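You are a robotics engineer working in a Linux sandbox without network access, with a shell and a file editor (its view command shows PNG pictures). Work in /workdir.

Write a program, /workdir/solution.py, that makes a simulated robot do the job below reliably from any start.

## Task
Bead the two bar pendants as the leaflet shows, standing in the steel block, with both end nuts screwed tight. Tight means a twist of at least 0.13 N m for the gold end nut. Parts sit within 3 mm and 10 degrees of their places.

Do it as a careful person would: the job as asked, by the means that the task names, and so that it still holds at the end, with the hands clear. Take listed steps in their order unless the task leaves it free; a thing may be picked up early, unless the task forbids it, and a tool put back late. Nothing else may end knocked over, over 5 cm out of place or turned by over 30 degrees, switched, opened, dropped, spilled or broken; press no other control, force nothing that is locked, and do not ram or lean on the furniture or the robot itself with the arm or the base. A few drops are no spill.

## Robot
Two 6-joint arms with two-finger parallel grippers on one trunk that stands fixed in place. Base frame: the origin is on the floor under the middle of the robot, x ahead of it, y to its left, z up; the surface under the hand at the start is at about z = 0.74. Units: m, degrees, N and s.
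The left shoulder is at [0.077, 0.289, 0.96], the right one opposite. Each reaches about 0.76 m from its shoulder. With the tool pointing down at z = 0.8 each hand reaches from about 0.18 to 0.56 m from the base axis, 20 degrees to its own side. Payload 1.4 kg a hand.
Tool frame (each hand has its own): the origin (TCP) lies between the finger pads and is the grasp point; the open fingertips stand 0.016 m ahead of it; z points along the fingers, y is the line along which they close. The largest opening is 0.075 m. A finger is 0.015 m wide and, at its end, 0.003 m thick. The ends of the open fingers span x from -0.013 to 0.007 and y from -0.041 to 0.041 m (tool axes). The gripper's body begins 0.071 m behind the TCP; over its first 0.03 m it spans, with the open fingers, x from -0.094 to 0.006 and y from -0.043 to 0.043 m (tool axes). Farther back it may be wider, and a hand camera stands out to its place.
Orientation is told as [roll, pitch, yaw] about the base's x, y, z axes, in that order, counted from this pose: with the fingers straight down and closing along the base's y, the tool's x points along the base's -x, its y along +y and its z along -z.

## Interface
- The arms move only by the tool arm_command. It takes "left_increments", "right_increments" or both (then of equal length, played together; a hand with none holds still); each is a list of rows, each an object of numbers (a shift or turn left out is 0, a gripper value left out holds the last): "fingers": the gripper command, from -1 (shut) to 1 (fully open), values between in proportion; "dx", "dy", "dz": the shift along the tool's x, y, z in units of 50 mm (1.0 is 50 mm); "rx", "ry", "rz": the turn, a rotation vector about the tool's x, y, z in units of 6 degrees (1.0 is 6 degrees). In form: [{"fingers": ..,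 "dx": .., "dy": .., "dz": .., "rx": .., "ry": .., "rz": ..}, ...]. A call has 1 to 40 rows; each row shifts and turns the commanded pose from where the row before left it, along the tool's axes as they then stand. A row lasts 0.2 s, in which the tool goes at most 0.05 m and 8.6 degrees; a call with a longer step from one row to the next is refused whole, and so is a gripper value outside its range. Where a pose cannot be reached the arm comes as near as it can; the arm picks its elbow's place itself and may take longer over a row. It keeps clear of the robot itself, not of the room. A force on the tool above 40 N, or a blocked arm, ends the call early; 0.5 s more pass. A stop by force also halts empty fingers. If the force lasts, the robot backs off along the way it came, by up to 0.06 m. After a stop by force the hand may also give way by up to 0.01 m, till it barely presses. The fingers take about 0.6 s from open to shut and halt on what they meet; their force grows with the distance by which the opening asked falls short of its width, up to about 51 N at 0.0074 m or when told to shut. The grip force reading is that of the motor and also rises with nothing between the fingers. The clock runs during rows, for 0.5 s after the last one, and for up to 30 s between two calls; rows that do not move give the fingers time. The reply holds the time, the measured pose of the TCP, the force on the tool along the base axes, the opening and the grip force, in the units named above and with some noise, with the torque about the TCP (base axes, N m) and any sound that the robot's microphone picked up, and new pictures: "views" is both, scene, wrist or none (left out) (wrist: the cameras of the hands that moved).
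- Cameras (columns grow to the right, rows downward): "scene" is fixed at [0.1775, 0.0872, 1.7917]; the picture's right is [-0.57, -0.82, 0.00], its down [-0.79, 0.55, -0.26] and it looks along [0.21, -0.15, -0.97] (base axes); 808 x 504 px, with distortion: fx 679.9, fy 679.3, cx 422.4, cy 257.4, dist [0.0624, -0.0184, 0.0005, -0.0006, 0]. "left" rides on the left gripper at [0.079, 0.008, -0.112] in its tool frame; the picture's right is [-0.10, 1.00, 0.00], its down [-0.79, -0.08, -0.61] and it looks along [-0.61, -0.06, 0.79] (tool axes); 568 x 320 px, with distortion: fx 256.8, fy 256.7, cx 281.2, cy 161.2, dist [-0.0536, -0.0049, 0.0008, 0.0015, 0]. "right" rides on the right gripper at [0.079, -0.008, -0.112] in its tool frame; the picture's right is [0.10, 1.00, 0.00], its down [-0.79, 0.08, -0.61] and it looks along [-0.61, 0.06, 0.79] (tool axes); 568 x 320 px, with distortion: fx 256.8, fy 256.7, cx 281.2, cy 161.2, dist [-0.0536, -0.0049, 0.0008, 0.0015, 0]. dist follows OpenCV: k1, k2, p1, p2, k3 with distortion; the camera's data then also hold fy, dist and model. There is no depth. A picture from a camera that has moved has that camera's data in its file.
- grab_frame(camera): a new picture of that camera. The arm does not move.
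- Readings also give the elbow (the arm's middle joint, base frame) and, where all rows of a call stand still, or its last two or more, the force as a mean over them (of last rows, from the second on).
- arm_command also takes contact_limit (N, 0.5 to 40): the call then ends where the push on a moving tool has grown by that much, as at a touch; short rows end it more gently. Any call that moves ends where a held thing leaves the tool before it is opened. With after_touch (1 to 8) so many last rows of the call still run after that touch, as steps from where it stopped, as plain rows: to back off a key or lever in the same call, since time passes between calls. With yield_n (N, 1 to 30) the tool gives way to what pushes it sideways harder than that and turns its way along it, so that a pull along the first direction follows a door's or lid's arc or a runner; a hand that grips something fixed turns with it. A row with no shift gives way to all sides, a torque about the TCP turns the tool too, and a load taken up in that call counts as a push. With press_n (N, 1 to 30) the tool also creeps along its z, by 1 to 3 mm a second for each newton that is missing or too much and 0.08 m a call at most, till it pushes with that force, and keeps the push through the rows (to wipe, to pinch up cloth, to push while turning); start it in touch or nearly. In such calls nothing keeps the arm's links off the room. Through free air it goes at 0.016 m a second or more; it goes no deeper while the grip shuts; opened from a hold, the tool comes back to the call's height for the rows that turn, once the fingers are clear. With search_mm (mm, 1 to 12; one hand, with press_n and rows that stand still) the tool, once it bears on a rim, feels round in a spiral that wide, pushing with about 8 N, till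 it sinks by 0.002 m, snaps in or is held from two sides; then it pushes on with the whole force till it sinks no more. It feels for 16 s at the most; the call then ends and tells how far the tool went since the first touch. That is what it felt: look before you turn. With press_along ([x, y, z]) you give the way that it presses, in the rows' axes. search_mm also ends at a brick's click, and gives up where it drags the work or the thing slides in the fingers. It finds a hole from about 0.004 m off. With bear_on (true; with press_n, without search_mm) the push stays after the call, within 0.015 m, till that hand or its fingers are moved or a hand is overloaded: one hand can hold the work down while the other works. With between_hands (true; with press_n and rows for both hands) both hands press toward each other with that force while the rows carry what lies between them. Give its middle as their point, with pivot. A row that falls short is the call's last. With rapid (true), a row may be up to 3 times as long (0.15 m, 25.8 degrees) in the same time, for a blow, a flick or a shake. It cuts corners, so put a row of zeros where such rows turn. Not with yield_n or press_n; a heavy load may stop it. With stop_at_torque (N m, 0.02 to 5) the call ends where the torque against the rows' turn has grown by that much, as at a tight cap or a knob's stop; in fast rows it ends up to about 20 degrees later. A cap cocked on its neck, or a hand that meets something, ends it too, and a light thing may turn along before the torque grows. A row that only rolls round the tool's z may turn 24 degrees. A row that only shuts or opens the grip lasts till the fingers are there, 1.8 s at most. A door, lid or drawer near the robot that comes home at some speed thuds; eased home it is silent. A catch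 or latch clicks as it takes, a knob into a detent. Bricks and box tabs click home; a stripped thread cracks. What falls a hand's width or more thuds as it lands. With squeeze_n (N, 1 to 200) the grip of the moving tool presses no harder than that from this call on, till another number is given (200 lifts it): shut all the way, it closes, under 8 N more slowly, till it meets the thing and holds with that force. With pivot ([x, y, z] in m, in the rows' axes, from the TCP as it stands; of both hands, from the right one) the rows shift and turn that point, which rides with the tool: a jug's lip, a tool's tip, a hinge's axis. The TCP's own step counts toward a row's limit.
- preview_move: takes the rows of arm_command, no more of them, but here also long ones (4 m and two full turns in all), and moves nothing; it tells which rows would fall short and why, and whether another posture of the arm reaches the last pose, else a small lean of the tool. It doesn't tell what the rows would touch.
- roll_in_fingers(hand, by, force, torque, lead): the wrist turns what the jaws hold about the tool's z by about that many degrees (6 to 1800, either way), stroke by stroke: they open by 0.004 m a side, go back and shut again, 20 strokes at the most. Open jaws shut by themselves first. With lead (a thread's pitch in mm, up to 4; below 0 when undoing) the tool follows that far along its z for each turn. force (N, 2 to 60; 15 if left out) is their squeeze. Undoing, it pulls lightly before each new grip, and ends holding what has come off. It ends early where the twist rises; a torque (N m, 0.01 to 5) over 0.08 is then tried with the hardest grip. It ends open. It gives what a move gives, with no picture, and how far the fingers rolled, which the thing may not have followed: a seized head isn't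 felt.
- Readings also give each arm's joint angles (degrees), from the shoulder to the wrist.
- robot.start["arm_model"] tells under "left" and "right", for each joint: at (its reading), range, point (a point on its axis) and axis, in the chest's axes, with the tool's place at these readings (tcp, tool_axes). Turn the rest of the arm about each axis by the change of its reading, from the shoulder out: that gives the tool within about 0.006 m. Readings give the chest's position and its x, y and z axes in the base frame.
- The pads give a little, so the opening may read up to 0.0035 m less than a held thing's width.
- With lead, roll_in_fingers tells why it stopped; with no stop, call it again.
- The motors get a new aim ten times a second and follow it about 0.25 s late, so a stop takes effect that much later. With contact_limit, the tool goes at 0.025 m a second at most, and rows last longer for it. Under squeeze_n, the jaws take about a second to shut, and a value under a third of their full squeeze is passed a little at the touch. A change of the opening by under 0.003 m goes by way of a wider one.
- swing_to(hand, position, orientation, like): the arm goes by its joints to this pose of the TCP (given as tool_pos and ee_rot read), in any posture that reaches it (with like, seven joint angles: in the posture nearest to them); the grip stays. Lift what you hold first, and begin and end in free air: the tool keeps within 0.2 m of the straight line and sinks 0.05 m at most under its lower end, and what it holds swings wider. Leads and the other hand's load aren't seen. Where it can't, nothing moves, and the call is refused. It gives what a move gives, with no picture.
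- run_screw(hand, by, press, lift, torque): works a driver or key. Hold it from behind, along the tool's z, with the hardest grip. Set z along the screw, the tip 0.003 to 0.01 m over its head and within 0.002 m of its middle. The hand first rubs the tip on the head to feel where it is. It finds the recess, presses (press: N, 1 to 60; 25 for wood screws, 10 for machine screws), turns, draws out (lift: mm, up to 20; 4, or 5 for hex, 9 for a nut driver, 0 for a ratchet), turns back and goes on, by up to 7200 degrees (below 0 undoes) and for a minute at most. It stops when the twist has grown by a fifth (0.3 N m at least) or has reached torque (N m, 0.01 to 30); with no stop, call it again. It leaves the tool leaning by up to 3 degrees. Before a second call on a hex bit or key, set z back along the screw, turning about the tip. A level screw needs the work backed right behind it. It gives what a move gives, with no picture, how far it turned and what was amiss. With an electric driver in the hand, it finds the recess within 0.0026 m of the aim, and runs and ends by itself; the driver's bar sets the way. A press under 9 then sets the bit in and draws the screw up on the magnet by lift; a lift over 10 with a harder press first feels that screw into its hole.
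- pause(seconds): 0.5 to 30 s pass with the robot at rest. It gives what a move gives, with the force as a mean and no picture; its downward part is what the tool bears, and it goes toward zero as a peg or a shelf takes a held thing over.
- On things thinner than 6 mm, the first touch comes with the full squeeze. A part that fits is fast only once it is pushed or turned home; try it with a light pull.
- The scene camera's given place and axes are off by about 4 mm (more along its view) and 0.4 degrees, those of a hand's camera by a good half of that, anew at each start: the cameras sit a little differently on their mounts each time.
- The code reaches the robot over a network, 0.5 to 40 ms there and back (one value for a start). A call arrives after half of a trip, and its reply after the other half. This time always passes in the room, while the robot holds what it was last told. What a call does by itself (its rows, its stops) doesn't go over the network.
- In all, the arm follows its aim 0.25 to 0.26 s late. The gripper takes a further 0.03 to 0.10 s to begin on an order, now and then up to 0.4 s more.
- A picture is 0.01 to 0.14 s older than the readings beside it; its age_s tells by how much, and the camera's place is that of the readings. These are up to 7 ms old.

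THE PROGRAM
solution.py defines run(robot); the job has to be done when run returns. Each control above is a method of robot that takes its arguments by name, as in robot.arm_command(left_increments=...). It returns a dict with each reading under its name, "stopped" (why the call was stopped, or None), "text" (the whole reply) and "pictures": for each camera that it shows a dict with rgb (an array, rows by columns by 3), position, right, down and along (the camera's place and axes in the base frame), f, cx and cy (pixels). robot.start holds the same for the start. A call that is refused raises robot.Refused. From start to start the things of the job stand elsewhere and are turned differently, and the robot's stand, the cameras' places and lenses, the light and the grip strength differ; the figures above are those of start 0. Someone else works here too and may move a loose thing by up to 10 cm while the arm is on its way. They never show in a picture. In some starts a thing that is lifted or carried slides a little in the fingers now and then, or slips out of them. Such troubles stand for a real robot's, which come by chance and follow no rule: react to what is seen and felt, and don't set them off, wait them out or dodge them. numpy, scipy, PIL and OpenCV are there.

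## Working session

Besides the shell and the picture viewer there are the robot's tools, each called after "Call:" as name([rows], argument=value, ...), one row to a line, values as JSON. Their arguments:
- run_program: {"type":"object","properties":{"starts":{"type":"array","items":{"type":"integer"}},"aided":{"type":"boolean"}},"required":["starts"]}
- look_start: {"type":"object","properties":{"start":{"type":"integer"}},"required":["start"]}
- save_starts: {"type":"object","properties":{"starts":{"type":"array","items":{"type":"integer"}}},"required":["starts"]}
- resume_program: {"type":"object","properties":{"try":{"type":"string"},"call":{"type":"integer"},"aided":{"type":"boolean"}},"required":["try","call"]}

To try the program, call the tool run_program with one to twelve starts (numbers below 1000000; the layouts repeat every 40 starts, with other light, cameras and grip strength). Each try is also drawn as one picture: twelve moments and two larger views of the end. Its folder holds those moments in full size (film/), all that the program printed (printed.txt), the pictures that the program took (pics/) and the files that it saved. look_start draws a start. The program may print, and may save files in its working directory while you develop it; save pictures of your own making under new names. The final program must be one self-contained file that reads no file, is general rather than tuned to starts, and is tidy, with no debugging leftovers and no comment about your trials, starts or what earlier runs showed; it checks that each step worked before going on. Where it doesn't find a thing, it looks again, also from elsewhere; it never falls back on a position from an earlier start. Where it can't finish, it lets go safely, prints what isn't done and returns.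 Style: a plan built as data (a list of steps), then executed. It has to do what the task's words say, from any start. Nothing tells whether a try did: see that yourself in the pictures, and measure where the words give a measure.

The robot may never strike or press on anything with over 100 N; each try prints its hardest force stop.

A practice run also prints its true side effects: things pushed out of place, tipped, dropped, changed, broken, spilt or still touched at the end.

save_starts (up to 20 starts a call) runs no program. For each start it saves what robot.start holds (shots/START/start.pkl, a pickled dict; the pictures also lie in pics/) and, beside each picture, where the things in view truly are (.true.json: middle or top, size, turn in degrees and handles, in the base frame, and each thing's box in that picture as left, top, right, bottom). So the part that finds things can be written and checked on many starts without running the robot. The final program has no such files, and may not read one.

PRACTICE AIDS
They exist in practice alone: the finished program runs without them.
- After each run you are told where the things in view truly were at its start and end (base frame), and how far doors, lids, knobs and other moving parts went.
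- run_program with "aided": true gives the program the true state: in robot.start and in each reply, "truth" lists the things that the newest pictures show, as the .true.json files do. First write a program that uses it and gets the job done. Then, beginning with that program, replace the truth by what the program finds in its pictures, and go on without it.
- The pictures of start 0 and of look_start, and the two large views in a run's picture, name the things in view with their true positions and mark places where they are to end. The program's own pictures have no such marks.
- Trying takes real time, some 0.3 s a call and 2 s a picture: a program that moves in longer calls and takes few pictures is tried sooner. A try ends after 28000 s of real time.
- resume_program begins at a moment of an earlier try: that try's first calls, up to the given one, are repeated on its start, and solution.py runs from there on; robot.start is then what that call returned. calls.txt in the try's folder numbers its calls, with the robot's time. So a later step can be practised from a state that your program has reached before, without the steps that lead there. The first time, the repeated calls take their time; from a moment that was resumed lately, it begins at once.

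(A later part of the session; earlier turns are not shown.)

```bash
cd /workdir && cat src/35_parts.py src/37_survey.py
```

```text
# ---------------------------------------------------------------- beads, nuts and bars

def rings(profile, count=40):
    """Points on a turned shape about z, from (radius, height) pairs in mm."""
    a = np.linspace(0, 2 * np.pi, count, endpoint=False)
    return np.vstack([np.c_[r * np.cos(a), r * np.sin(a), np.full(count, z)] for r, z in profile]) / 1000


def skin(profile):
    """Rows of point, normal, area and zone on a turned shape, from (radius, height, zone) in mm."""
    rows = []
    for (r0, z0, zone), (r1, z1, _) in zip(profile, profile[1:]):
        length = np.hypot(r1 - r0, z1 - z0)
        n = max(1, round(length / 0.7))
        for t in (np.arange(n) + 0.5) / n:
            radius = r0 + t * (r1 - r0)
            count = max(4, int(2 * np.pi * radius))
            rows.append(np.c_[rings([(radius, z0 + t * (z1 - z0))], count),
                              unit(rings([(z1 - z0, r0 - r1)], count)),
                              np.tile([length * radius / n / count, zone], (count, 1))])
    return np.vstack(rows)


SIDE, FACE, LINER, BORE = range(4)
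DOME = [(6.5 * np.cos(a), 1.5 + 6.5 * np.sin(a)) for a in np.linspace(0, 1.5, 8)]
Kind = namedtuple("Kind", "points half width squeeze skin")
BEAD = Kind(rings([(r, s * z) for r, z in ((5.3, 6), (6.4, 5.5), (7.1, 4.4), (7.4, 2)) for s in (-1, 1)]),
            0.006, 0.0137, 25,
            skin([(0, -6, BORE), (2.1, -6, LINER), (3.4, -6, FACE), (5.8, -6, SIDE), (6.7, -5.2, SIDE),
                  (7.2, -3, SIDE), (7.4, 0, SIDE), (7.2, 3, SIDE), (6.7, 5.2, SIDE), (5.8, 6, FACE),
                  (3.4, 6, LINER), (2.1, 6, BORE), (0, 6, BORE)]))
NUT = Kind(rings([(6.5, -8)] + DOME), 0.008, 0.0124, 25,
           skin([(0, -8, BORE), (2.1, -8, FACE), (6.3, -8, SIDE), (6.5, -7.6, SIDE)]
                + [(r, z, SIDE) for r, z in DOME]))
BAR = Kind(rings([(7, -4.5), (7, 4.5)]), 0.0045, 0.013, 30, None)
TIP = Kind(rings([(1.5, -7.5), (1.5, -2.3), (0.9, -1.5)], 16), 0.003, 0.003, 0, None)
TAB_HALF, TAB_LENGTH, BAR_HEIGHT = np.array([0.002, 0.006, 0]), 0.012, 0.064
BAR_PIECES = [rings([(7, 4.5)]), rings([(1.5, 4.5), (1.5, 16)]),
              np.array(list(product((-2, 2), (-6, 6), (-16.5, -4.5)))) / 1000]
RESTING_TILTS = (0, 90, 129)
HELD_WIDTHS = (0.0095, 0.0165)


class Part:
    """A bead (named by its colour), a nut, or a bar, whose middle is taken to be its collar's."""

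    def __init__(self, name, centre, axis=UP):
        self.name, self.centre, self.axis = name, np.array(centre, float), np.array(axis, float)
        self.kind = {"nut": NUT, "bar": BAR, "tip": TIP}.get(name, BEAD)
        self.inspected = False

    def moved(self, centre, axis=None):
        return Part(self.name, centre, self.axis if axis is None else axis)

    def resting(self, floor, tilt=0, azimuth=0):
        """The part at its place, at rest on a floor with its axis tilted toward an azimuth."""
        part = self.moved(self.centre, rot_z(np.radians(azimuth)) @ rot_y(np.radians(tilt)) @ UP)
        return part.moved(flat(self.centre) + (floor + part.depth) * UP)

    def settled(self, floor):
        """The part as it comes to rest when it is let go on a floor."""
        tilt = min(self.tilt, 180 - self.tilt) if self.kind is BEAD else self.tilt
        tilt = min(RESTING_TILTS, key=lambda resting: abs(resting - tilt))
        return self.resting(floor, tilt, np.degrees(np.arctan2(self.axis[1], self.axis[0])))

    @property
    def tilt(self):
        return angle_between(self.axis, UP)

    @property
    def points(self):
        return self.centre + self.kind.points @ turn_between(UP, self.axis).T

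    @property
    def pieces(self):
        """Convex pieces whose outlines show in a picture."""
        more = BAR_PIECES if self.kind is BAR else []
        return [self.points] + [self.centre + piece @ turn_between(UP, self.axis).T for piece in more]

    @property
    def depth(self):
        """How far its lowest point is below its middle."""
        return self.centre[2] - np.vstack(self.pieces)[:, 2].min()

    def balls(self):
        """Balls (x, y, z, radius) that take up its room."""
        balls = [np.r_[self.centre, 0.008]]
        if self.kind is BAR:
            balls += [np.r_[self.centre + h * self.axis, 0.004] for h in np.arange(0.008, 0.06, 0.005)]
        return balls


def silhouette(view, points, gap=1.5):
    """Evenly spaced points on the outline of a convex shape, and its directions in the picture."""
    uv = view.project(points)
    loop = cv2.convexHull(uv.astype(np.float32), returnPoints=False)[:, 0]
    loop = np.r_[loop, loop[0]]
    run = np.r_[0, np.cumsum(norm(np.diff(uv[loop], axis=0)))]
    at = np.linspace(0, run[-1], max(12, int(run[-1] / gap)), endpoint=False)
    line = np.array([np.interp(at, run, c) for c in points[loop].T]).T
    uv = view.project(line)
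    return line, unit(np.roll(uv, -1, 0) - np.roll(uv, 1, 0))


def circle(centre, axis, radius, count=16):
    return centre + rings([(1000 * radius, 0)], count) @ turn_between(UP, axis).T


def line_support(lines, uv, along):
    """How well the edges at pixel places run along given directions, from -1 to 1."""
    found, (x, y) = sample(lines, uv), np.moveaxis(along, -1, 0)
    return found[..., 0] * (x * x - y * y) + found[..., 1] * 2 * x * y


def likeness(view, part, shifts):
    """How well a picture shows a part's outline and bore, at each of many shifts from its place."""
    line, along = map(np.vstack, zip(*(silhouette(view, piece) for piece in part.pieces)))
    places = line + shifts[:, None]
    seen = view.shows(places)
    support = line_support(view.lines, view.project(places), along)
    score = (support * seen).sum(1) / (0.7 * seen.sum(1) + 0.3 * len(line))
    facing = part.axis @ unit(view.p - part.centre)
    if part.kind is BEAD and abs(facing) > (0.3 if part.tilt < 15 else 0.6):
        end = part.centre + np.sign(facing) * BEAD.half * part.axis
        bore, liner, face = (sample(view.logs, view.project(circle(end, part.axis, r) + shifts[:, None])).mean(2)
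                             for r in (0.0011, 0.0029, 0.0045))
        score += (0.25 * np.tanh((liner - bore) / 0.15).mean(1)
                  + 0.15 * np.tanh((liner - face) / 0.15).mean(1)) * view.shows(end + shifts)
    return score


def level_ways(view, place):
    """Level shifts that move a place by one unit across the line of sight."""
    ray = unit(place - view.p)
    ahead = unit(flat(ray))
    return np.array([ahead / max(-ray[2], 0.25), np.cross(UP, ahead)])


def search(view, part, spans, ways=None):
    """The part, shifted within spans along two ways to where it best fits a picture; and its likeness."""
    ways = level_ways(view, part.centre) if ways is None else ways
    best = np.zeros(2)
    for reach, step in ((spans, 0.0005), ((0.0005, 0.0005), 0.000125)):
        grid = best + np.array(list(product(*(np.arange(-r, r + 1e-6, step) for r in reach))))
        score = likeness(view, part, grid @ ways) - 0.04 * norm(grid / spans) ** 2
        best = grid[score.argmax()]
    return part.moved(part.centre + best @ ways), score.max()


def shading_misfit(view, part):
    """What is left of a part's picture when each zone is given a colour, shaded by its normals."""
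    rows, turn = part.kind.skin, turn_between(UP, part.axis).T
    points, normals = part.centre + rows[:, :3] @ turn, rows[:, 3:6] @ turn
    facing = normals @ unit(view.p - part.centre)
    weight = np.sqrt(np.where((facing > 0.25) & view.shows(points), facing * rows[:, 6], 1e-9))[:, None]
    terms = np.c_[normals, rows[:, 7:] == np.arange(4)] * weight
    seen = sample(view.matt, view.project(points)) * weight
    left = seen - terms @ np.linalg.lstsq(terms, seen, rcond=1e-3)[0]
    return (left ** 2).sum() / (weight ** 2).sum()


def resting_fits(views, part, floor):
    """(score, part) for each way in which a bead or a nut can rest, upright first."""
    ways = [(0, 0)] + list(product(RESTING_TILTS[1:], range(0, 360, 15)))
    fits = []
    for tilt, azimuth in ways:
        found = [search(view, part.resting(floor, tilt, azimuth), (0.004, 0.004)) for view in views]
        scores = [score - 0.4 * np.log(shading_misfit(view, seen) + 0.001)
                  for view, (seen, score) in zip(views, found)]
        fits.append((np.mean(scores) - 0.12 * (tilt > 90), found[0][0].moved(np.mean([seen.centre for seen, _ in found], 0))))
    return fits
# ---------------------------------------------------------------- finding the loose parts

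# Against the grey board: logs of red over green, of blue over green, and of brightness.
COLOURS = {"red": (0.44, -0.05, -0.24), "green": (-0.16, -0.2, -0.32), "blue": (-0.03, 0.29, -0.23),
           "yellow": (0.13, -0.51, -0.09), "white": (0.01, -0.03, 0.3), "black": (0.09, -0.07, -0.45),
           "pink": (0.38, 0.12, 0.03), "purple": (0.16, 0.27, -0.11), "nut": (0.11, -0.25, 0.07)}
SHADOW = np.array([0.12, -0.06, -0.9])
SURVEY_HALF = np.array([0.27, 0.48])
NEAREST_X = 0.15


def worth(view, fixtures, places):
    """How much a picture tells about places: near ones count more, hidden and far ones not at all."""
    seen = view.shows(places, 8)
    for box in (fixtures.block, fixtures.stand):
        seen &= ~box.hides(places, view.p)
    weight = np.minimum(0.2 / norm(places - view.p), 1.2) ** 3
    return weight * seen * (weight > 0.05)


def board_grey(view, fixtures):
    """The board's colour in a picture, or None if too little of it shows."""
    grid = product(np.linspace(-0.1, 0.1, 15), np.linspace(-0.3, 0.3, 41), [BOARD_Z])
    spots = fixtures.board.point(np.array(list(grid)))
    spots = spots[worth(view, fixtures, spots) > 0]
    return np.median(sample(view.logs, view.project(spots)), 0) if len(spots) > 20 else None


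def colour_at(view, centre):
    ray = unit(centre - view.p)
    disc = np.vstack([circle(centre, ray, radius, count)
                      for radius, count in ((0.0015, 6), (0.003, 12), (0.0042, 16), (0.0053, 20))])
    red, green, blue = np.median(sample(view.logs, view.project(disc)), 0) - view.grey
    return np.array([red - green, blue - green, (red + green + blue) / 3])


def colour_misfit(colour, name, shade=0.0):
    usual = np.array(COLOURS[name])
    miss = colour - usual - shade * (SHADOW - usual)
    return ((miss / ([0.04, 0.04, 0.15] + abs(usual) * [0.15, 0.15, 0])) ** 2).sum()


def has_colour(view, part):
    """Whether a part shows in its own colour, as far as the hand's shadow lets one tell."""
    colour = colour_at(view, part.centre)
    misfit = min(colour_misfit(colour, part.name, shade) for shade in np.linspace(0, 0.65, 14))
    log("colour", part.name, colour, round(misfit, 1))
    return misfit < 14


def round_support(view, centres, radius=0.0072):
    """How well a picture shows the outline of a ball at each of many places."""
    local = (centres - view.p) @ view.R
    across = unit(np.cross(local, [0, 1, 0]))
    middle = view.pixels(local)
    u, v = ((view.pixels(local + radius * way) - middle)[:, None] for way in (across, unit(np.cross(local, across))))
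    a = np.linspace(0, 2 * np.pi, 20, endpoint=False)[:, None]
    lines = cv2.GaussianBlur(view.lines * ~view.hidden[..., None], (0, 0), 0.7)
    return line_support(lines, middle[:, None] + np.cos(a) * u + np.sin(a) * v,
                        unit(np.cos(a) * v - np.sin(a) * u)).mean(1)


def round_places(views, fixtures, count=22):
    """The places where the pictures best agree on something round and of a bead's size."""
    x, y = np.meshgrid(*(np.arange(-half, half, 0.0015) for half in SURVEY_HALF), indexing="ij")
    grid = fixtures.board.point(np.dstack([x, y, 0 * x]))
    grid[..., 2] = fixtures.ground(grid) + 0.0065
    total, weights = np.zeros_like(x), np.zeros_like(x)
    for view in views:
        weight, support = worth(view, fixtures, grid), np.zeros_like(x)
        support[weight > 0] = round_support(view, grid[weight > 0])
        total += weight * cv2.dilate(support, np.ones((3, 3)))
        weights += weight
    score = total / (weights + 0.15) * (grid[..., 0] > NEAREST_X) * (fixtures.stand.outside(grid) > 0.004)
    peaks = (score >= cv2.dilate(score, np.ones((13, 13)))) & (score > 0.08)
    return grid[peaks][np.argsort(-score[peaks])[:count]]


def sighting(views, fixtures, place):
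    """The likeness, middle and colour of the bead or nut that best fits all pictures near a place."""
    weights = np.array([worth(view, fixtures, place) for view in views])
    views, weights = [view for view, weight in zip(views, weights) if weight], weights[weights > 0]
    if not views:
        return 0, place, np.zeros(3)
    steps = np.arange(-0.007, 0.0071, 0.001)
    shifts, floor, fits = np.array(list(product(steps, steps, [0]))), float(fixtures.ground(place)), []
    for name in ("bead", "nut"):
        part = Part(name, place).resting(floor)
        maps = [likeness(view, part, shifts).reshape(len(steps), -1) for view in views]
        score = sum(w * (0.3 * m + 0.7 * cv2.dilate(m, np.ones((3, 3)))) for w, m in zip(weights, maps))
        fits.append((score.max() / (weights.sum() + 0.03), part.centre + shifts[score.argmax()]))
    score, centre = max(fits, key=lambda fit: fit[0])
    return score, centre, np.average([colour_at(view, centre) for view in views], 0, weights)


def find_bars(views, fixtures, count):
    """The bars that the stand most clearly holds."""
    def evidence(bar):
        weights = np.array([worth(view, fixtures, bar.centre + 0.01 * UP) for view in views])
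        scores = [search(view, bar, (0.004, 0.004))[1] if weight else 0 for view, weight in zip(views, weights)]
        log("bar", np.array(scores), weights)
        return weights @ scores / (weights.sum() + 0.03)

    bars = [Part("bar", place + BAR.half * UP) for place in fixtures.board.point(STAND_ON_BOARD + BARS_IN_STAND)]
    return sorted(bars, key=evidence, reverse=True)[:count]


def find_parts(views, fixtures, names):
    """Share the names of the parts that should lie about among the places that show one."""
    sightings = []
    for seen in sorted((sighting(views, fixtures, place) for place in round_places(views, fixtures)),
                       key=lambda seen: -seen[0]):
        if all(norm(flat(seen[1] - other[1])) > 0.011 for other in sightings):
            sightings.append(seen)
    gain = np.array([[10 * min(score, 0.7) - 2 - colour_misfit(colour, name) / 4 for name in names]
                     for score, _, colour in sightings]).reshape(-1, len(names)).clip(0)
    log("survey", *(f"{names[j]}:{sightings[i][0]:.2f}/{gain[i, j]:.1f}" for i, j in zip(*linear_sum_assignment(-gain))))
    return [Part(names[j], sightings[i][1]).resting(float(fixtures.ground(sightings[i][1])))
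            for i, j in zip(*linear_sum_assignment(-gain)) if gain[i, j] > 0]
```

```bash
cd /workdir && cat src/30_fixtures.py src/50_space.py src/55_choices.py
```

```text
# ---------------------------------------------------------------- board, block and stand

TABLE_Z, BOARD_Z, STAND_Z, BLOCK_Z = 0.74, 0.75, 0.7642, 0.776
BOARD_HALF = np.array([0.11, 0.31])
STAND_HALF = np.array([0.016, 0.05])
BLOCK_HALF = np.array([0.032, 0.065])
SLOT_HALF = np.array([0.0024, 0.0065])
STAND_ON_BOARD = np.array([0.05, -0.2003, 0])
BLOCK_ON_BOARD = np.array([0.01, 0, 0])
SLOT_Y = {"left": 0.035, "right": -0.035}
BARS_IN_STAND = np.array([[0, 0.03, STAND_Z], [0, -0.03, STAND_Z]])
PINS = np.array([[x, y, BOARD_Z + 0.004] for x in (-0.055, 0, 0.055)
                 for y in (0.126, 0.174, 0.222, 0.27) if x < 0.05 or y > 0.2])
CORNERS = np.array([[-1, -1], [1, -1], [1, 1], [-1, 1]])
FIRST_BLOCK_EDGE = 40

# Rounded edges show a little off the box: (outward, upward) for near top, far top and foot.
BOARD_TRIM = np.array([[-0.8, -1.9], [0.3, -1.2], [0.2, 1.9]]) / 1000
STAND_TRIM = np.array([[-0.2, 0.0], [-0.15, 0.3], [-0.3, 0.4]]) / 1000
BLOCK_TRIM = np.array([[-0.25, -0.7], [-0.15, 0.0], [0.25, 0.7]]) / 1000


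class Box:
    """An upright box; place is (x, y, yaw)."""

    def __init__(self, place, half, foot, top, trim=np.zeros((3, 2))):
        self.place, self.half, self.foot, self.top = np.array(place, float), half, foot, top
        self.R, self.trim = rot_z(place[2]), trim

    def point(self, local):
        return flat(self.place) + np.asarray(local) @ self.R.T

    def local(self, points):
        return (points - flat(self.place)) @ self.R

    def place_of(self, offset):
        """The place of a box that stands in line with this one."""
        return self.point([*offset[:2], self.place[2]])

    def corners(self, z, trim=(0, 0)):
        return self.point(np.c_[CORNERS * (self.half + trim[0]), np.full(4, z + trim[1])])

    def outside(self, points):
        """Level distance from the footprint; below zero inside it."""
        return box_distance(abs(self.local(points)[..., :2]) - self.half)

    def distance(self, points):
        return box_distance(np.stack([self.outside(points), points[..., 2] - self.top], -1))

    def edges(self, eye):
        """The edges that show from a place, each with the rise of brightness across it."""
        near, far, foot = map(self.corners, (self.top, self.top, self.foot), self.trim)
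        if self.foot == self.top:
            return [(far[i - 1], far[i], 1) for i in range(4)]
        facing = [np.cross(far[i] - far[i - 1], UP) @ (eye - far[i]) > 0 for i in range(4)]
        edges = []
        for i in range(4):
            if facing[i]:
                edges += [(near[i - 1], near[i], -1), (foot[i - 1], foot[i], 1)]
            else:
                edges.append((far[i - 1], far[i], int(self.foot == TABLE_Z)))
            if facing[i] != facing[i - 1]:
                edges.append((foot[i - 1], far[i - 1], 0))
        return edges

    def hides(self, points, eye, margin=0.002):
        start = self.local(points)
        way = self.local(eye) - start + 1e-9
        a = (np.r_[-self.half, self.foot] - margin - start) / way
        b = (np.r_[self.half, self.top] + margin - start) / way
        enter, leave = np.minimum(a, b).max(-1), np.maximum(a, b).min(-1)
        return (enter < leave) & (leave > 0)


class Fixtures:
    """The board with the bars' stand on it, and the block."""

    def __init__(self, board, block=None):
        self.board = Box(board, BOARD_HALF, TABLE_Z, BOARD_Z, BOARD_TRIM)
        self.stand = Box(self.board.place_of(STAND_ON_BOARD), STAND_HALF, BOARD_Z, STAND_Z, STAND_TRIM)
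        if block is None:
            block = self.board.place_of(BLOCK_ON_BOARD)
        self.block = Box(block, BLOCK_HALF, BOARD_Z, BLOCK_Z, BLOCK_TRIM)
        self.slots = {side: Box(self.block.place_of([0, y]), SLOT_HALF, BLOCK_Z, BLOCK_Z)
                      for side, y in SLOT_Y.items()}

    def slot(self, side):
        return self.slots[side].point(UP * BLOCK_Z)

    def ground(self, points):
        """Height of the surface on which a part at these places rests."""
        z = np.full(np.shape(points)[:-1], TABLE_Z)
        for box in (self.board, self.stand, self.block):
            z = np.where(box.outside(points) < 0.0035, box.top, z)
        return z

    def edge_points(self, view, empty_slots=(), gap=4):
        """Points on the edges that a view shows: places, directions, rises, edge numbers."""
        boxes = [self.board, self.stand, self.block] + [self.slots[s] for s in empty_slots]
        t = np.linspace(0, 1, 100)
        rows = [np.zeros((0, 8))]
        for k, box in enumerate(boxes):
            for i, (a, b, rise) in enumerate(box.edges(view.p)):
                line = a + t[:, None] * (b - a)
                steps = norm(np.diff(view.project(line), axis=0)) * (view.depth(line[1:]) > 0.03)
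                run = np.r_[0, np.cumsum(steps)]
                if run[-1] < 6:
                    continue
                n = max(1, int((run[-1] - 4) / gap))
                share = np.interp(2 + (np.arange(n) + 0.5) / n * (run[-1] - 4), run, t)
                line = a + share[:, None] * (b - a)
                seen = view.shows(line)
                for other in (self.stand, self.block):
                    if other is not box and k < 3:
                        seen &= ~other.hides(line, view.p)
                rows.append(np.c_[line, np.tile([*unit(b - a), rise, 20 * k + i], (n, 1))][seen])
        rows = np.vstack(rows)
        points = rows[:, :3]
        along = unit(view.project(points + 1e-4 * rows[:, 3:6]) - view.project(points))
        return points, along, rows[:, 6], rows[:, 7].astype(int)


def edge_field(view, blur=1.5):
    """The picture's gradient, nearly of unit length on any clear edge."""
    grey = cv2.GaussianBlur(np.log(view.rgb.astype(np.float32) + 20).mean(2), (0, 0), blur)
    field = np.dstack([cv2.Sobel(grey, cv2.CV_32F, 1, 0), cv2.Sobel(grey, cv2.CV_32F, 0, 1)]) / 8
    field *= ~view.hidden[..., None]
    field[[0, -1]] = field[:, [0, -1]] = 0
    return field / (norm(field)[..., None] + 0.006)


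def edge_support(field, uv, along):
    gradient = sample(field, uv)
    return (gradient ** 2).sum(-1) - 2 * (gradient * along).sum(-1) ** 2


def rough_turn(view, fixtures, span=32):
    """The turn of the camera that best lays the fixtures' edges on the picture's."""
    whole = copy.copy(view)
    whole.hidden = np.zeros_like(view.hidden)
    points, along, _, edge = fixtures.edge_points(whole, gap=6)
    field, steps = edge_field(view), np.arange(-span, span + 1, 2.0) / view.f[0]
    best, turn = -np.inf, np.zeros(3)
    for roll in np.radians([-4.5, -3, -1.5, 0, 1.5, 3, 4.5]):
        turns = np.array([[a, b, roll] for a in steps for b in steps])
        uv = view.pixels((points - view.p) @ view.R @ Rotation.from_rotvec(turns).as_matrix())
        score = edge_support(field, uv, along) @ (1.0 + (edge >= FIRST_BLOCK_EDGE))
        if score.max() > best:
            best, turn = score.max(), turns[score.argmax()]
    return view.R @ turn


def fit_fixtures(view, fixtures, prior, reaches, empty_slots=(), start=np.zeros(9)):
    """Fit the camera's pose (six numbers) and the block's place (three) to a picture."""
    def outline(d):
        now = Fixtures(fixtures.board.place, fixtures.block.place + start[6:] + d[6:])
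        points, along, rise, edge = now.edge_points(view.nudged(start + d), empty_slots)
        on_block = edge >= FIRST_BLOCK_EDGE
        in_block = now.block.local(points[on_block])

        def pixels(e):
            place = fixtures.block.place + start[6:] + e[6:]
            points[on_block] = flat(place) + in_block @ rot_z(place[2]).T
            return view.nudged(start + e).project(points)

        return pixels, along, rise, edge

    d, information, fits = fit_edges(view.light, outline, prior, reaches)
    return start + d, information, fits


def board_guesses(view, count=3):
    """The likeliest places of the board in a picture: a dark slab, with the orange stand on it."""
    cell, half = 0.004, 96
    x, y = np.meshgrid(np.arange(-0.15, 1.02, cell), np.arange(-0.75, 0.75, cell), indexing="ij")
    plane = np.dstack([x, y, np.full_like(x, BOARD_Z)])
    logs = np.log(sample(view.rgb.astype(np.float32), view.project(plane)) + 20)
    seen = view.shows(plane).astype(np.uint8)

    def slopes(image, seen=None):
        image = cv2.GaussianBlur(image.astype(np.float32), (0, 0), 1.2)
        field = np.dstack([cv2.Sobel(image, cv2.CV_32F, 1, 0), cv2.Sobel(image, cv2.CV_32F, 0, 1)]) / 8
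        if seen is not None:
            field *= cv2.erode(seen, np.ones((7, 7)))[..., None] / (norm(field)[..., None] + 0.02)
        return field

    field = np.dstack([slopes(-logs.mean(2), seen), slopes(logs[..., 0] - logs[..., 2], seen)])
    patch = np.dstack([*np.mgrid[-half:half + 1, -half:half + 1] * cell, np.zeros((2 * half + 1,) * 2)])
    yaws, scores = np.radians(np.arange(-24, 24.1, 1.5)), []
    for yaw in yaws:
        fixtures = Fixtures([0, 0, yaw])
        board, stand = (np.clip(0.5 - box.outside(patch) / cell, 0, 1)
                        for box in (fixtures.board, fixtures.stand))
        scores.append(cv2.matchTemplate(field, np.dstack([slopes(board), slopes(stand)]), cv2.TM_CCORR))
    scores, guesses = np.array(scores), []
    for _ in range(count):
        k, i, j = np.unravel_index(scores.argmax(), scores.shape)
        guesses.append(np.array([x[i + half, 0], y[0, j + half], yaws[k]]))
        scores[:, max(i - 8, 0):i + 9, max(j - 8, 0):j + 9] = -np.inf
    return guesses
# ---------------------------------------------------------------- room for the hand

PAD_EDGE, FINGER_TIP = 0.0067, 0.0175
BRUSH = 0.002
WRIST_RADIUS = 0.042
WALL_Y = 0.64
BODY_BOXES = np.array([[[-0.094, -0.045, -0.11], [0.007, 0.045, -0.066]],
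                       [[0.0, -0.021, -0.133], [0.099, 0.021, -0.103]]])


def finger_section(z):
    """The far edge and the thickness of a finger at places along it."""
    along, far, thick = np.array(FINGER_SECTIONS[::-1]).T / 1000
    return np.interp(z, along, far), np.interp(z, along, thick)


def fingertip(R):
    """The lowest point of the fingertips' ends, midway between them, in the tool frame."""
    return np.array([0.0062 if R[2, 0] < 0 else -0.006, 0, FINGER_TIP])


def pad_point(R, height, shift):
    """The point of the pads that is at a height above the fingertips, a shift ahead of the middle."""
    up, corner = R[2], fingertip(R)
    x = -0.0028 * up[0] - shift
    return np.array([x, 0, corner[2] + (height - up[0] * (x - corner[0])) / up[2]])


class Space:
    """What stands in a hand's way: the fixtures, balls for small things, and the things around."""

    def __init__(self, fixtures, balls):
        self.fixtures = fixtures
        self.balls = np.vstack([np.c_[fixtures.board.point(PINS), np.full(len(PINS), 0.0025)], *balls])

    def clearance(self, pose, narrow, wide, floor):
        """The least gap to the hand while it opens from narrow to wide; its tips may be on the floor."""
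        p, R = pose
        centres, radii = (self.balls[:, :3] - p) @ R, self.balls[:, 3]
        x, y, z = centres.T
        far, thick = finger_section(z)
        gaps = [box_distance(np.c_[np.maximum(x - PAD_EDGE, 0.76 * (far - x)),
                                   np.maximum(narrow / 2 - abs(y), abs(y) - wide / 2 - thick),
                                   np.maximum(z - FINGER_TIP, -0.085 - z)]) - radii]
        gaps += [box_distance(np.maximum(low - centres, centres - high)) - radii - 0.003
                 for low, high in BODY_BOXES]
        fingers, body = self.hand_points(pose, narrow, wide)
        gaps.append(body[:, 2] - self.fixtures.ground(body) - 0.004)
        for box in (self.fixtures.board, self.fixtures.stand, self.fixtures.block):
            if box.top > floor + 0.002:
                gaps += [box.distance(fingers), box.distance(body) - 0.004]
        return np.hstack(gaps).min()

    @staticmethod
    def hand_points(pose, narrow, wide):
        """Points on the fingers' edges, and on the corners of the gripper's body and the camera."""
        z = np.r_[np.arange(16, -31, -3), -40, -50, -65, -80] / 1000
        far, thick = finger_section(z)
        fingers = np.vstack([np.c_[PAD_EDGE + t * (far - PAD_EDGE), side * y, z] for side in (-1, 1)
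                             for t in (0, 0.5, 1) for y in (narrow / 2 + 0 * z, wide / 2 + thick)])
        body = [corner for box in BODY_BOXES for corner in product(*box.T)]
        body += [(-0.09, side * (wide / 2 + 0.024), -0.055) for side in (-1, 1)]
        return pose[0] + fingers @ pose[1].T, pose[0] + np.array(body) @ pose[1].T

    def overhang(self, pose, wide, wrist):
        """How far hand and wrist stand out toward the leaflet, the things beside the board or a wall."""
        x, y, z = self.fixtures.board.local(np.vstack([*self.hand_points(pose, 0, wide), wrist])).T
        at = self.fixtures.board.local(pose[0])
        ahead = (x - 0.5 * (z - TABLE_Z)).max() - max(0.15, at[0] + 0.016)
        aside = (abs(y) * (z < TABLE_Z + 0.07)).max() - max(0.42, abs(at[1]) + 0.03)
        return max(ahead, aside, 3 * (abs(y).max() + WRIST_RADIUS - WALL_Y), 0)

    def risk(self, arm, pose, narrow, wide, floor):
        """A cost for coming down to a pose: none with room to spare, infinite if it can't be done."""
        if not (arm.reaches(pose) and arm.reaches((pose[0] + 0.012 * UP, pose[1])) and arm.blindness(pose) < 1):
            return np.inf
        wrist = arm.wrist_bulk(pose)
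        gap = (norm(self.balls[:, :3] - wrist[:, None]) - self.balls[:, 3]).min() - WRIST_RADIUS
        gap = min(gap, self.clearance(pose, narrow, wide, floor))
        if gap > -BRUSH:
            gap = min(gap, *(self.clearance(step, wide, wide, floor) for step in arm.way_up(pose)[1:]))
        if gap <= -BRUSH:
            return np.inf
        return (8 * max(0, 1 - gap / 0.005) ** 2 + 10 * (gap < 0) + 2 * max(0, 1 - arm.trunk_gap(pose) / 0.02)
                + self.overhang(pose, wide, wrist) / 0.01 + 30 * arm.stretch(pose) ** 3 + 60 * arm.blindness(pose))


def cheapest(options, extra_cost):
    """Of (cost, option) pairs, the option that costs least once its extra cost is added; or None."""
    best, choice = np.inf, None
    for cost, option in sorted(options, key=lambda pair: pair[0]):
        if cost >= best:
            break
        cost += extra_cost(option)
        if cost < best:
            best, choice = cost, option
    return choice
# ---------------------------------------------------------------- choosing grips and places

Grip = namedtuple("Grip", "arm R point opening")
Hold = namedtuple("Hold", "arm part point axis")
LEANS = (-28, -22, -15, -7, 0, 6, 12, 17, 21, 25, 28, 33, 38, 42, 45)
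STRINGING_LEANS = (11, 29)
TAB_TILT = np.radians(10)
TURNING_SPOT = np.array([0.42, 0.25, BOARD_Z])
PAD_SHIFTS = {0: 0, 0.0025: 0.8, -0.0025: 0.8, -0.004: 5}


def held_axis(part, R):
    """A part's axis in the tool frame, once the pads have squared it."""
    axis = part.axis @ R
    return unit(axis * ([0, 1, 0] if abs(axis[1]) > 0.7 else [1, 0, 1]))


def upright_lean(hold):
    """The lean of the tool at which the held part stands upright."""
    lean = np.degrees(np.arctan2(-hold.axis[0], -hold.axis[2]))
    return (lean + 80) % 180 - 80 if hold.part.kind is BEAD else lean


def ready(hold):
    """Whether the held part stands upright at a lean that suits putting it on."""
    return abs(hold.axis[1]) < 0.3 and STRINGING_LEANS[0] < upright_lean(hold) < STRINGING_LEANS[1]


def landings(hold):
    """(cost, lean, whether the part then stands) for putting the held part down at each lean."""
    leans = np.array(LEANS)
    tilts = abs((upright_lean(hold) - leans + 180) % 360 - 180) if abs(hold.axis[1]) < 0.7 else 90 + 0 * leans
    stands = (tilts < 27) & (hold.part.kind is not BAR)
    costs = np.where(stands, 5 + tilts / 10, 19 + abs(tilts - 90) / 8 + 20 * (abs(tilts - 90) > 20))
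    return list(zip(costs + abs(leans - 12) / 60, LEANS, stands))


class Choices:
    """Ways to take a part toward one of the two slots, with the room as it is now."""

    def __init__(self, arms, fixtures, others, strung, side):
        self.arms, self.fixtures, self.side = arms, fixtures, side
        loose = [ball for part in others for ball in part.balls()]
        bars = {s: [np.r_[fixtures.slot(s) + h * UP, 0.009] for h in np.arange(0, 0.071, 0.01)]
                for s in HANDS if strung[s]}
        self.space = Space(fixtures, loose + sum(bars.values(), []))
        bars.pop(side, None)
        self.slot_space = Space(fixtures, loose + sum(bars.values(), []))
        self.spots = self.free_spots()
        self.handy_spots = np.array([bool(side) and self.handy(spot) for spot in self.spots])
        self.known = {}

    def over_slot(self, hold, taken_at):
        """The tool's axes for putting a part on as it is held, or None; taken_at are those of the grip."""
        arm, lean, slot = hold.arm, upright_lean(hold), self.fixtures.slot(self.side)
        if not ready(hold):
            return None
        if hold.part.kind is BAR:
            heights = (0.005, 0.032)
            turn = np.degrees(self.fixtures.block.place[2] - self.fixtures.stand.place[2])
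            yaws = [yaw_and_lean(taken_at)[0] + turn + half for half in (0, 180)]
        else:
            heights = (0.036, BAR_HEIGHT + 0.022)
            yaws = [arm.bearing(slot) + turn for turn in (0, 15, -15, 30, -30, 45, -45)]
        for R in (attitude(yaw, lean) for yaw in yaws):
            low, high = (pose_for(hold.point, slot + h * UP, R) for h in heights)
            if arm.reaches(high) and self.slot_space.risk(arm, low, 0.013, 0.024, BLOCK_Z) < 2:
                return R
        return None

    def free_spots(self):
        """Places on the board with nothing near them."""
        fixtures = self.fixtures
        grid = product(np.linspace(-0.084, 0.084, 7), np.linspace(-0.28, 0.28, 21), [BOARD_Z])
        spots = fixtures.board.point(np.array(list(grid)))
        balls = self.space.balls
        gap = (norm(flat(spots[:, None] - balls[:, :3])) - 2.5 * balls[:, 3]).min(1)
        return spots[(gap > 0.022) & (fixtures.block.outside(spots) > 0.03)
                     & (fixtures.stand.outside(spots) > 0.03)]

    def handy(self, spot):
        """Whether an arm could take an upright part straight from a spot to the slot."""
        ends = (spot + 0.01 * UP, self.fixtures.slot(self.side) + 0.09 * UP)
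        return any(all(arm.reaches((p, attitude(arm.bearing(p), 22)), 7) for p in ends) for arm in self.arms.values())

    def spot_risk(self, arm, spot, turn, lean):
        """The risk of bringing the fingers down on a free spot, turned so far from the arm's bearing."""
        key = (arm.hand, *spot, turn, lean)
            R = attitude(arm.bearing(spot) + turn, lean)
            pose = pose_for(pad_point(R, 0.0065, 0), spot + 0.0065 * UP, R)
            self.known[key] = self.space.risk(arm, pose, 0.013, 0.03, BOARD_Z)

    def turnable(self, spot, axis):
        """Whether an arm could grip a part that lies about at a spot so as to stand it upright."""
        along = np.degrees(np.arctan2(axis[1], axis[0]))
        for arm, (yaw, lean) in product(self.arms.values(), ((along + 180, LEANS[-1]), (along, LEANS[0]))):
            turn = 15 * round(((yaw - arm.bearing(spot) + 180) % 360 - 180) / 15)
            if abs(turn) < 95 and all(self.spot_risk(arm, spot + [shift, 0, 0], turn + off, lean) < 2
                                      for shift, off in product((-0.012, 0.012), (-15, 15))):
                return True
        return False

    def put_down(self, hold):
        """(cost, place of the part's middle, the tool's axes) for putting a held part on the board.

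        It is stood upright where the wrist allows, else laid where the next grip can do that.
        """
        arm = hold.arm
        away = {True: 5 * norm(self.spots - self.fixtures.slot(self.side)) + 3 * ~self.handy_spots,
                False: 5 * norm(self.spots - TURNING_SPOT * [1, np.sign(BASE[arm.hand][1]), 1])}
        options = [(cost + far + abs(turn) / 60, (cost + far, spot, turn, lean, stands))
                   for cost, lean, stands in landings(hold)
                   for far, spot in zip(away[stands], self.spots) for turn in (0, 30, -30, 60, -60)]

        def extra_cost(option):
            _, spot, turn, lean, stands = option
            cost = self.spot_risk(arm, spot, turn, lean)
            if cost == np.inf or stands or hold.part.kind is BAR:
                return cost
            return cost + 4 * (not self.turnable(spot, attitude(arm.bearing(spot) + turn, lean) @ hold.axis))

        choice = cheapest(options, extra_cost)
        if choice is None:
            return None
        cost, spot, turn, lean, _ = choice
        R = attitude(arm.bearing(spot) + turn, lean)
        height = max(hold.part.moved(spot, R @ hold.axis).depth, R[2] @ (hold.point - fingertip(R)))
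        return cost + extra_cost(choice), spot + height * UP, R

    def onward_cost(self, hold, R):
        """The cost of what must follow a grip."""
        bar = hold.part.kind is BAR
        key = (hold.arm.hand, round(upright_lean(hold)), abs(hold.axis[1]) > 0.7, bar and round(yaw_and_lean(R)[0]))
            upright = self.over_slot(hold, R)
            if upright is not None:
                tilted = pose_for(hold.point, self.fixtures.slot(self.side), rot_y(-TAB_TILT) @ upright)
                self.known[key] = 3 * bar * max(0, 1 - hold.arm.trunk_gap(tilted) / 0.025)
            else:
                placing = None if bar else self.put_down(hold)
                self.known[key] = placing[0] if placing else np.inf

    def grip(self, part, last_arm):
        """The best way to grip a part, or None."""
        floor = float(self.fixtures.ground(part.centre))
        height = max(part.centre[2] - floor, 0.0055)
        options = []
        for arm in self.arms.values():
            bearing = arm.bearing(part.centre)
            if part.tilt > 15:
                along = np.degrees(np.arctan2(part.axis[1], part.axis[0]))
                yaws = along + np.arange(0, 360, 90 if abs(part.tilt - 90) < 15 else 180)
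            else:
                yaws = np.degrees(self.fixtures.board.place[2]) + np.arange(0, 360, 15)
            turns = [turn for turn in (yaws - bearing + 180) % 360 - 180 if abs(turn) < 115]
            for turn, lean in product(turns, LEANS):
                R = attitude(bearing + turn, lean)
                hold = Hold(arm, part, pad_point(R, height, 0), held_axis(part, R))
                at_least = 0 if ready(hold) else min(landings(hold))[0]
                for shift, opening in product(PAD_SHIFTS, (0.027, 0.022)):
                    cost = (abs(lean - 20) / 12 + abs(turn) / 60 + PAD_SHIFTS[shift]
                            + (opening < 0.025) + 0.3 * (arm is not last_arm))
                    grip = Grip(arm, R, pad_point(R, height, shift), opening + 0.003 * (abs(hold.axis[1]) > 0.7))
                    options.append((cost + at_least, (grip, hold, at_least)))

        def extra_cost(option):
            (arm, R, point, opening), hold, at_least = option
            pose = pose_for(point, flat(part.centre) + (floor + height) * UP, R)
            cost = self.space.risk(arm, pose, part.kind.width, opening, floor)
            if cost == np.inf:
                return cost
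            tips = pose[0] + (fingertip(R) + np.outer([-0.5, 0.5], [0, opening, 0])) @ R.T
            if floor == BOARD_Z:
                cost += np.clip(1 + self.fixtures.board.outside(tips).min() / 0.004, 0, 2) * 4
            return cost + self.onward_cost(hold._replace(point=point), R) - at_least

        choice = cheapest(options, extra_cost)
        return choice and choice[0]
```

```bash
cd /workdir && cat src/58_bench.py src/90_plan.py
```

```text
# ---------------------------------------------------------------- keeping track of the work

SIGN = {"left": 1, "right": -1}
KIT = ["red", "green", "white", "white", "blue", "blue", "black", "yellow", "nut", "nut", "pink", "purple"]
# Place over the board, yaw, lean and opening of the left hand; the right hand mirrors them.
OVERVIEWS = [((-0.09, 0.12, 0.93), -25, 15, 0.04), ((-0.06, 0.02, 0.9), -10, 25, 0.02),
             ((0.01, 0.06, 0.91), -90, -15, 0.075), ((0.01, 0.19, 0.91), -90, -15, 0.02),
             ((0.01, 0.33, 0.91), -80, -15, 0.075)]
OVERVIEW_SHIFTS = [(0, 0, 0), (0.04, 0.04, 0), (-0.04, -0.03, 0), (0.02, -0.05, 0)]
LEAST_SLIDE = 0.0008


class Bench:
    """Both arms, and what their cameras have told about the things on the table."""

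    def __init__(self, robot):
        self.robot = robot
        self.calibration = Calibration()
        self.arms = {hand: Arm(robot, hand, self.calibration) for hand in HANDS}
        self.lost = True
        self.arm = None
        self.hold, self.up_at_grip = None, None
        self.parts = []
        self.strung = {side: [] for side in HANDS}
        self.grey = dict.fromkeys(HANDS, np.full(3, 4.8))
        self.overview_shifts = cycle(OVERVIEW_SHIFTS)

    @property
    def fixtures(self):
        return self.calibration.fixtures()

    def choices(self, side, part):
        others = [other for other in self.parts if other is not part]
        return Choices(self.arms, self.fixtures, others, self.strung, side)

    def park(self):
        """Move the working arm out of the way, to its side of the board."""
        if self.arm:
            side, base = SIGN[self.arm.hand], BASE[self.arm.hand]
            bearing = side * np.interp(side * self.calibration.board[1], (-0.15, -0.03), (3, 36))
            place = base + rot_z(np.radians(bearing)) @ [0.205, 0, 0.01]
            self.arm.travel((place, attitude(bearing, 12)))
        self.arm = None

    def use(self, arm):
        if arm is not self.arm:
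            self.park()
            arm.anchor()
        self.arm = arm
        return arm

    def look(self):
        """The working hand's newest picture, posed by the fixtures that it shows."""
        arm = self.arm
        view = arm.picture()
        if self.hold:
            view.hidden |= cover(view, [self.hold.part.moved(self.hold.point, self.hold.axis).points], 5)
        view.located = self.calibration.locate(arm, view, [side for side in HANDS if not self.strung[side]])
        grey = board_grey(view, self.fixtures)
        view.grey = self.grey[arm.hand] = self.grey[arm.hand] if grey is None else grey
        log("look", arm.hand[0], view.located > 0, f"{view.fits.sum()}/{len(view.fits)}")
        return view

    def hover(self, goal, **options):
        """Take the working hand to the pose that goal() gives, till a picture agrees; returns that picture."""
        arm = self.arm
        for _ in range(3):
            if norm(flat(arm.pose[0] - goal()[0])) < 0.02 and norm(arm.pose[1] - goal()[1]).max() < 0.25:
                arm.go(goal(), step=0.006, look=True, **options)
            else:
                arm.travel(goal(), look=True, **options)
            view = self.look()
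            if norm(arm.pose[0] - goal()[0]) < 0.007:
                break
            log("AGAIN", (arm.pose[0] - goal()[0]) * 1e3)
        return view

    def overview(self, arm, number, shift=(0, 0, 0)):
        """Take a hand to one of the places from which it sees much of the table."""
        place, yaw, lean, opening = OVERVIEWS[number]
        side = SIGN[arm.hand]
        pose = self.fixtures.board.point(np.add(place, shift) * [1, side, 1]), attitude(side * yaw, lean)
        self.use(arm).travel(arm.eased(pose), opening=opening, look=True)
        arm.learn_mount()

    def try_board(self, board, view):
        """Start the calibration afresh with the board near a place; tells what share of a picture fits."""
        for _ in range(3):
            self.calibration.start_over(board)
            share = self.calibration.locate(self.arm, view, ())
            board = board - self.calibration.displacement(self.arm.hand, board)
        return share

    def find_board(self, guesses):
        """Of the places where the board seems to be, take the one that best fits a hand's picture."""
        for number, arm in product((0, 1), self.arms.values()):
            self.calibration.start_over(guesses[0])
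            self.overview(arm, number)
            view = arm.picture()
            trials = guesses + board_guesses(view.at(*self.calibration.camera_pose(arm)), 2)
            shares = [self.try_board(board, view) for board in trials]
            log("board", np.array(trials).ravel(), np.array(shares))
            if max(shares) > 0:
                self.try_board(next(b for b, s in zip(trials, shares) if s > max(shares) - 0.1), view)
                log("board at", self.calibration.board * [1000, 1000, 57.3])
                return
        raise Trouble("the board was not found")

    def get_bearings(self):
        """Clear the way, find the board and survey the table, learning the arms' errors meanwhile."""
        guesses = board_guesses(View(self.robot.start["pictures"]["scene"]))
        self.calibration.start_over(guesses[0])
        for arm in self.arms.values():
            if arm.aim is None:
                arm.learn_mount()
                self.use(arm)
        self.find_board(guesses)
        self.lost = False
        self.survey()

    def survey(self):
        """Look over the table with both hands, and note where the loose parts are."""
        views, shift = [], next(self.overview_shifts)
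        for arm in sorted(self.arms.values(), key=lambda arm: arm is not self.arm):
            for number in range(len(OVERVIEWS)):
                self.overview(arm, number, shift)
                views.append(self.look())
            if sum(view.located > 0 for view in views[-len(OVERVIEWS):]) < 2:
                self.lost = True
                raise Trouble(f"the {arm.hand} hand's pictures do not fit the board")
        fixtures, used = self.fixtures, sum(self.strung.values(), [])
        pendants = [fixtures.slot(side) + rings([(7.5, 0), (7.5, 15 * len(names) - 6)])
                    for side, names in self.strung.items() if names]
        for view in views:
            view.hidden |= cover(view, pendants, 2)
        self.parts = find_bars(views, fixtures, 2 - used.count("bar"))
        self.parts += find_parts(views, fixtures, list((Counter(KIT) - Counter(used)).elements()))
        log("parts", *(f"{part.name}{np.round(part.centre[:2] * 1e3)}" for part in self.parts))

    def find(self, name):
        found = [part for part in self.parts if part.name == name]
        if not found:
            raise Trouble(f"no {name} part was found")
        return max(found, key=lambda part: part.centre[1])

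    def sight(self, view, part, span, by_colour=True):
        """Correct a part's place by a picture; tells its likeness."""
        seen, score = search(view, part, (span, span))
        log("sighted", part.name, (seen.centre - part.centre) * 1e3, round(score, 2), seen.centre * 1e3)
        if score < 0.28 or (by_colour and part.kind is not BAR and not has_colour(view, seen)):
            raise Trouble(f"the {part.name} part is not where it was seen")
        part.centre = seen.centre
        return score

    def inspect(self, part, view):
        """Look at a bead or a nut closely from three more sides, to tell how it rests."""
        floor, views = float(self.fixtures.ground(part.centre)), [view]
        space = self.choices(None, part).space
        arms = sorted(self.arms.values(), key=lambda arm: norm(part.centre - BASE[arm.hand]))
        for turns in ((-50, -30, -15), (50, 30, 15), (0,)):
            for height, arm, turn, lean in product((0.045, 0.085), arms, turns, (-15, -5, 5, 15, 25, 35, 45)):
                R = attitude(arm.bearing(part.centre) + turn, lean)
                pose = pose_for(0.01 * UP, part.centre + height * UP, R)
                if space.risk(arm, pose, 0, 0.05, floor) < 3:
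                    self.use(arm).travel(pose, opening=0.05, look=True)
                    views.append(self.look())
                    break
        self.sight(views[-1], part, 0.009)
        fits = resting_fits(views, part, floor)
        _, best = max(fits, key=lambda fit: fit[0])
        log("inspected", part.name, len(views), round(fits[0][0], 2), round(max(fit[0] for fit in fits[1:]), 2), round(best.tilt), best.axis)
        part.centre, part.axis, part.inspected = best.centre, best.axis, True

    def as_expected(self, part):
        """Check a part from just above it; where it rests in another way, find out how."""
        view, place = self.look(), part.centre
        score = self.sight(view, part, 0.009 if part.tilt < 15 else 0.014)
        if not (part.kind is BAR or part.inspected or (part.kind is BEAD and part.tilt < 15 and score > 0.78)):
            upright, *lying = (fit[0] for fit in resting_fits([view], part, float(self.fixtures.ground(place))))
            log("resting", round(upright, 2), round(max(lying), 2))
            if part.tilt > 15 or upright < max(lying) + 0.08:
                self.inspect(part, view)
                return False
        return norm(part.centre - place) < 0.004

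    def check_hold(self):
        if not HELD_WIDTHS[0] < self.arm.opening < HELD_WIDTHS[1]:
            raise Trouble("the fingers do not hold the part")

    def measure_hold(self, view):
        """Find the held part in a picture: it is off along the surface that it stood on, or has slid down."""
        self.check_hold()
        arm, part, point, axis = self.hold
        view = view.at(*arm.mount)
        view.hidden = cover(view, hand_hulls(arm.opening), 1)
        up, across = arm.pose[1][2], np.array([0, 1, 0])
        (seen, score), (sunk, sunk_score) = (
            search(view, part.moved(point, axis), (0.006, 0.0015), np.array([way, across]))
            for way in (np.cross(self.up_at_grip, across), up))
        if (point - sunk.centre) @ up > LEAST_SLIDE and sunk_score > score - 0.04:
            log("SLID", (point - sunk.centre) @ up * 1e3, round(sunk_score, 2))
            seen = sunk
        log("hold", seen.centre * 1e3, (seen.centre - point) * 1e3, round(score, 2))
        self.hold = self.hold._replace(point=seen.centre)

    def met_early(self, distance):
        """The held part touched so much too soon: it is farther from the camera than it seemed."""
        ray = unit(self.hold.point - self.arm.mount[0])
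        self.hold = self.hold._replace(point=self.hold.point - ray * distance / (self.arm.pose[1][2] @ ray))
        log("early", distance * 1e3)

    def rod_tip(self, view, side):
        """Where the tip of a seated bar is, or None if it does not show."""
        tip = Part("tip", self.fixtures.slot(side) + BAR_HEIGHT * UP)
        seen, score = search(view, tip, (0.003, 0.005))
        log("rod", (seen.centre - tip.centre) * 1e3, round(score, 2))
        return seen.centre if score > 0.35 else None

    def beside_rod(self, view):
        """Whether a picture shows a bar's tip off the axis of the bead that is held below it."""
        arm, _, point, axis = self.hold
        middle = arm.place(point)
        tip = Part("tip", middle + (BLOCK_Z + BAR_HEIGHT - middle[2]) * arm.pose[1] @ axis)
        view.hidden = cover(view.at(*arm.mount), hand_hulls(arm.opening), 1)
        (seen, score), (_, on_axis) = (search(view, tip, spans) for spans in ((0.008, 0.005), (0.001, 0.001)))
        log("through", (seen.centre - tip.centre) * 1e3, round(score, 2), round(on_axis, 2))
        return norm(seen.centre - tip.centre) > 0.0035 and score > on_axis + 0.08

    def height_on_bar(self, name, side):
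        """The height of a bead's or a nut's middle once it is put on."""
        if name == "nut":
            return BLOCK_Z + BAR_HEIGHT + 0.003
        return BLOCK_Z + 2 * BAR.half + (2 * len(self.strung[side]) - 1) * BEAD.half

    def shows_on_bar(self, view, name, side):
        """Whether a picture shows the part that was put on last in its place."""
        if name == "bar":
            return self.rod_tip(view, side) is not None
        part = Part(name, flat(self.fixtures.slot(side)) + self.height_on_bar(name, side) * UP)
        seen, score = search(view, part, (0.003, 0.003))
        log("on bar", name, (seen.centre - part.centre) * 1e3, round(score, 2))
        return score > 0.42

    def confirm(self, name, side):
        """Make sure that a part is on, if need be from other sides, and note it."""
        arm, over = self.arm, self.fixtures.slot(side) + (BAR_HEIGHT + 0.03) * UP
        for turn in (None, 25, -25):
            if turn:
                arm.travel(arm.eased((over, attitude(arm.bearing(over) + turn, 18))), opening=0.04, look=True)
            if self.shows_on_bar(self.look(), name, side):
                self.strung[side].append(name)
                return
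        raise Trouble(f"the {name} part is not in its place")
# ---------------------------------------------------------------- the plan

PLAN = [
    (Job.seat, "bar", "left"), (Job.seat, "bar", "right"),
    (Job.string, "red", "left"), (Job.string, "green", "right"),
    (Job.string, "white", "left"), (Job.string, "blue", "right"),
    (Job.string, "black", "left"), (Job.string, "yellow", "right"),
    (Job.string, "white", "left"), (Job.string, "blue", "right"),
    (Job.cap, "nut", "left"), (Job.tighten, "nut", "left"),
    (Job.cap, "nut", "right"), (Job.tighten, "nut", "right"),
]
ATTEMPTS = 6


def carry_out(job, skill, name, side):
    """Do one step; after trouble, look at the table again and try anew. Tells whether it is done."""
    for arm in job.arms.values():
        arm.trunk_margin = 0.0
    for attempt in range(ATTEMPTS):
        log("=====", skill.__name__, name, side, attempt)
        try:
            if attempt:
                job.free_hand(keep=("bar",))
            if not job.hold:
                if job.lost or attempt == ATTEMPTS // 2:
                    job.get_bearings()
                elif attempt:
                    job.survey()
            skill(job, name, side)
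            return True
        except (Trouble, job.robot.Refused) as trouble:
            print(f"{skill.__name__} {name} ({side}): {trouble}")
    return False


def run(robot):
    job = Job(robot)
    left_to_do = list(dropwhile(lambda step: carry_out(job, *step), PLAN))
    for ending in (job.free_hand, job.free_hand, job.park):
        with suppress(Trouble, robot.Refused):
            ending()
    for skill, name, side in left_to_do:
        print(f"Not done: {skill.__name__} {name} ({side})")
    if not left_to_do:
        print("Both pendants are beaded and their nuts are tight.")
```

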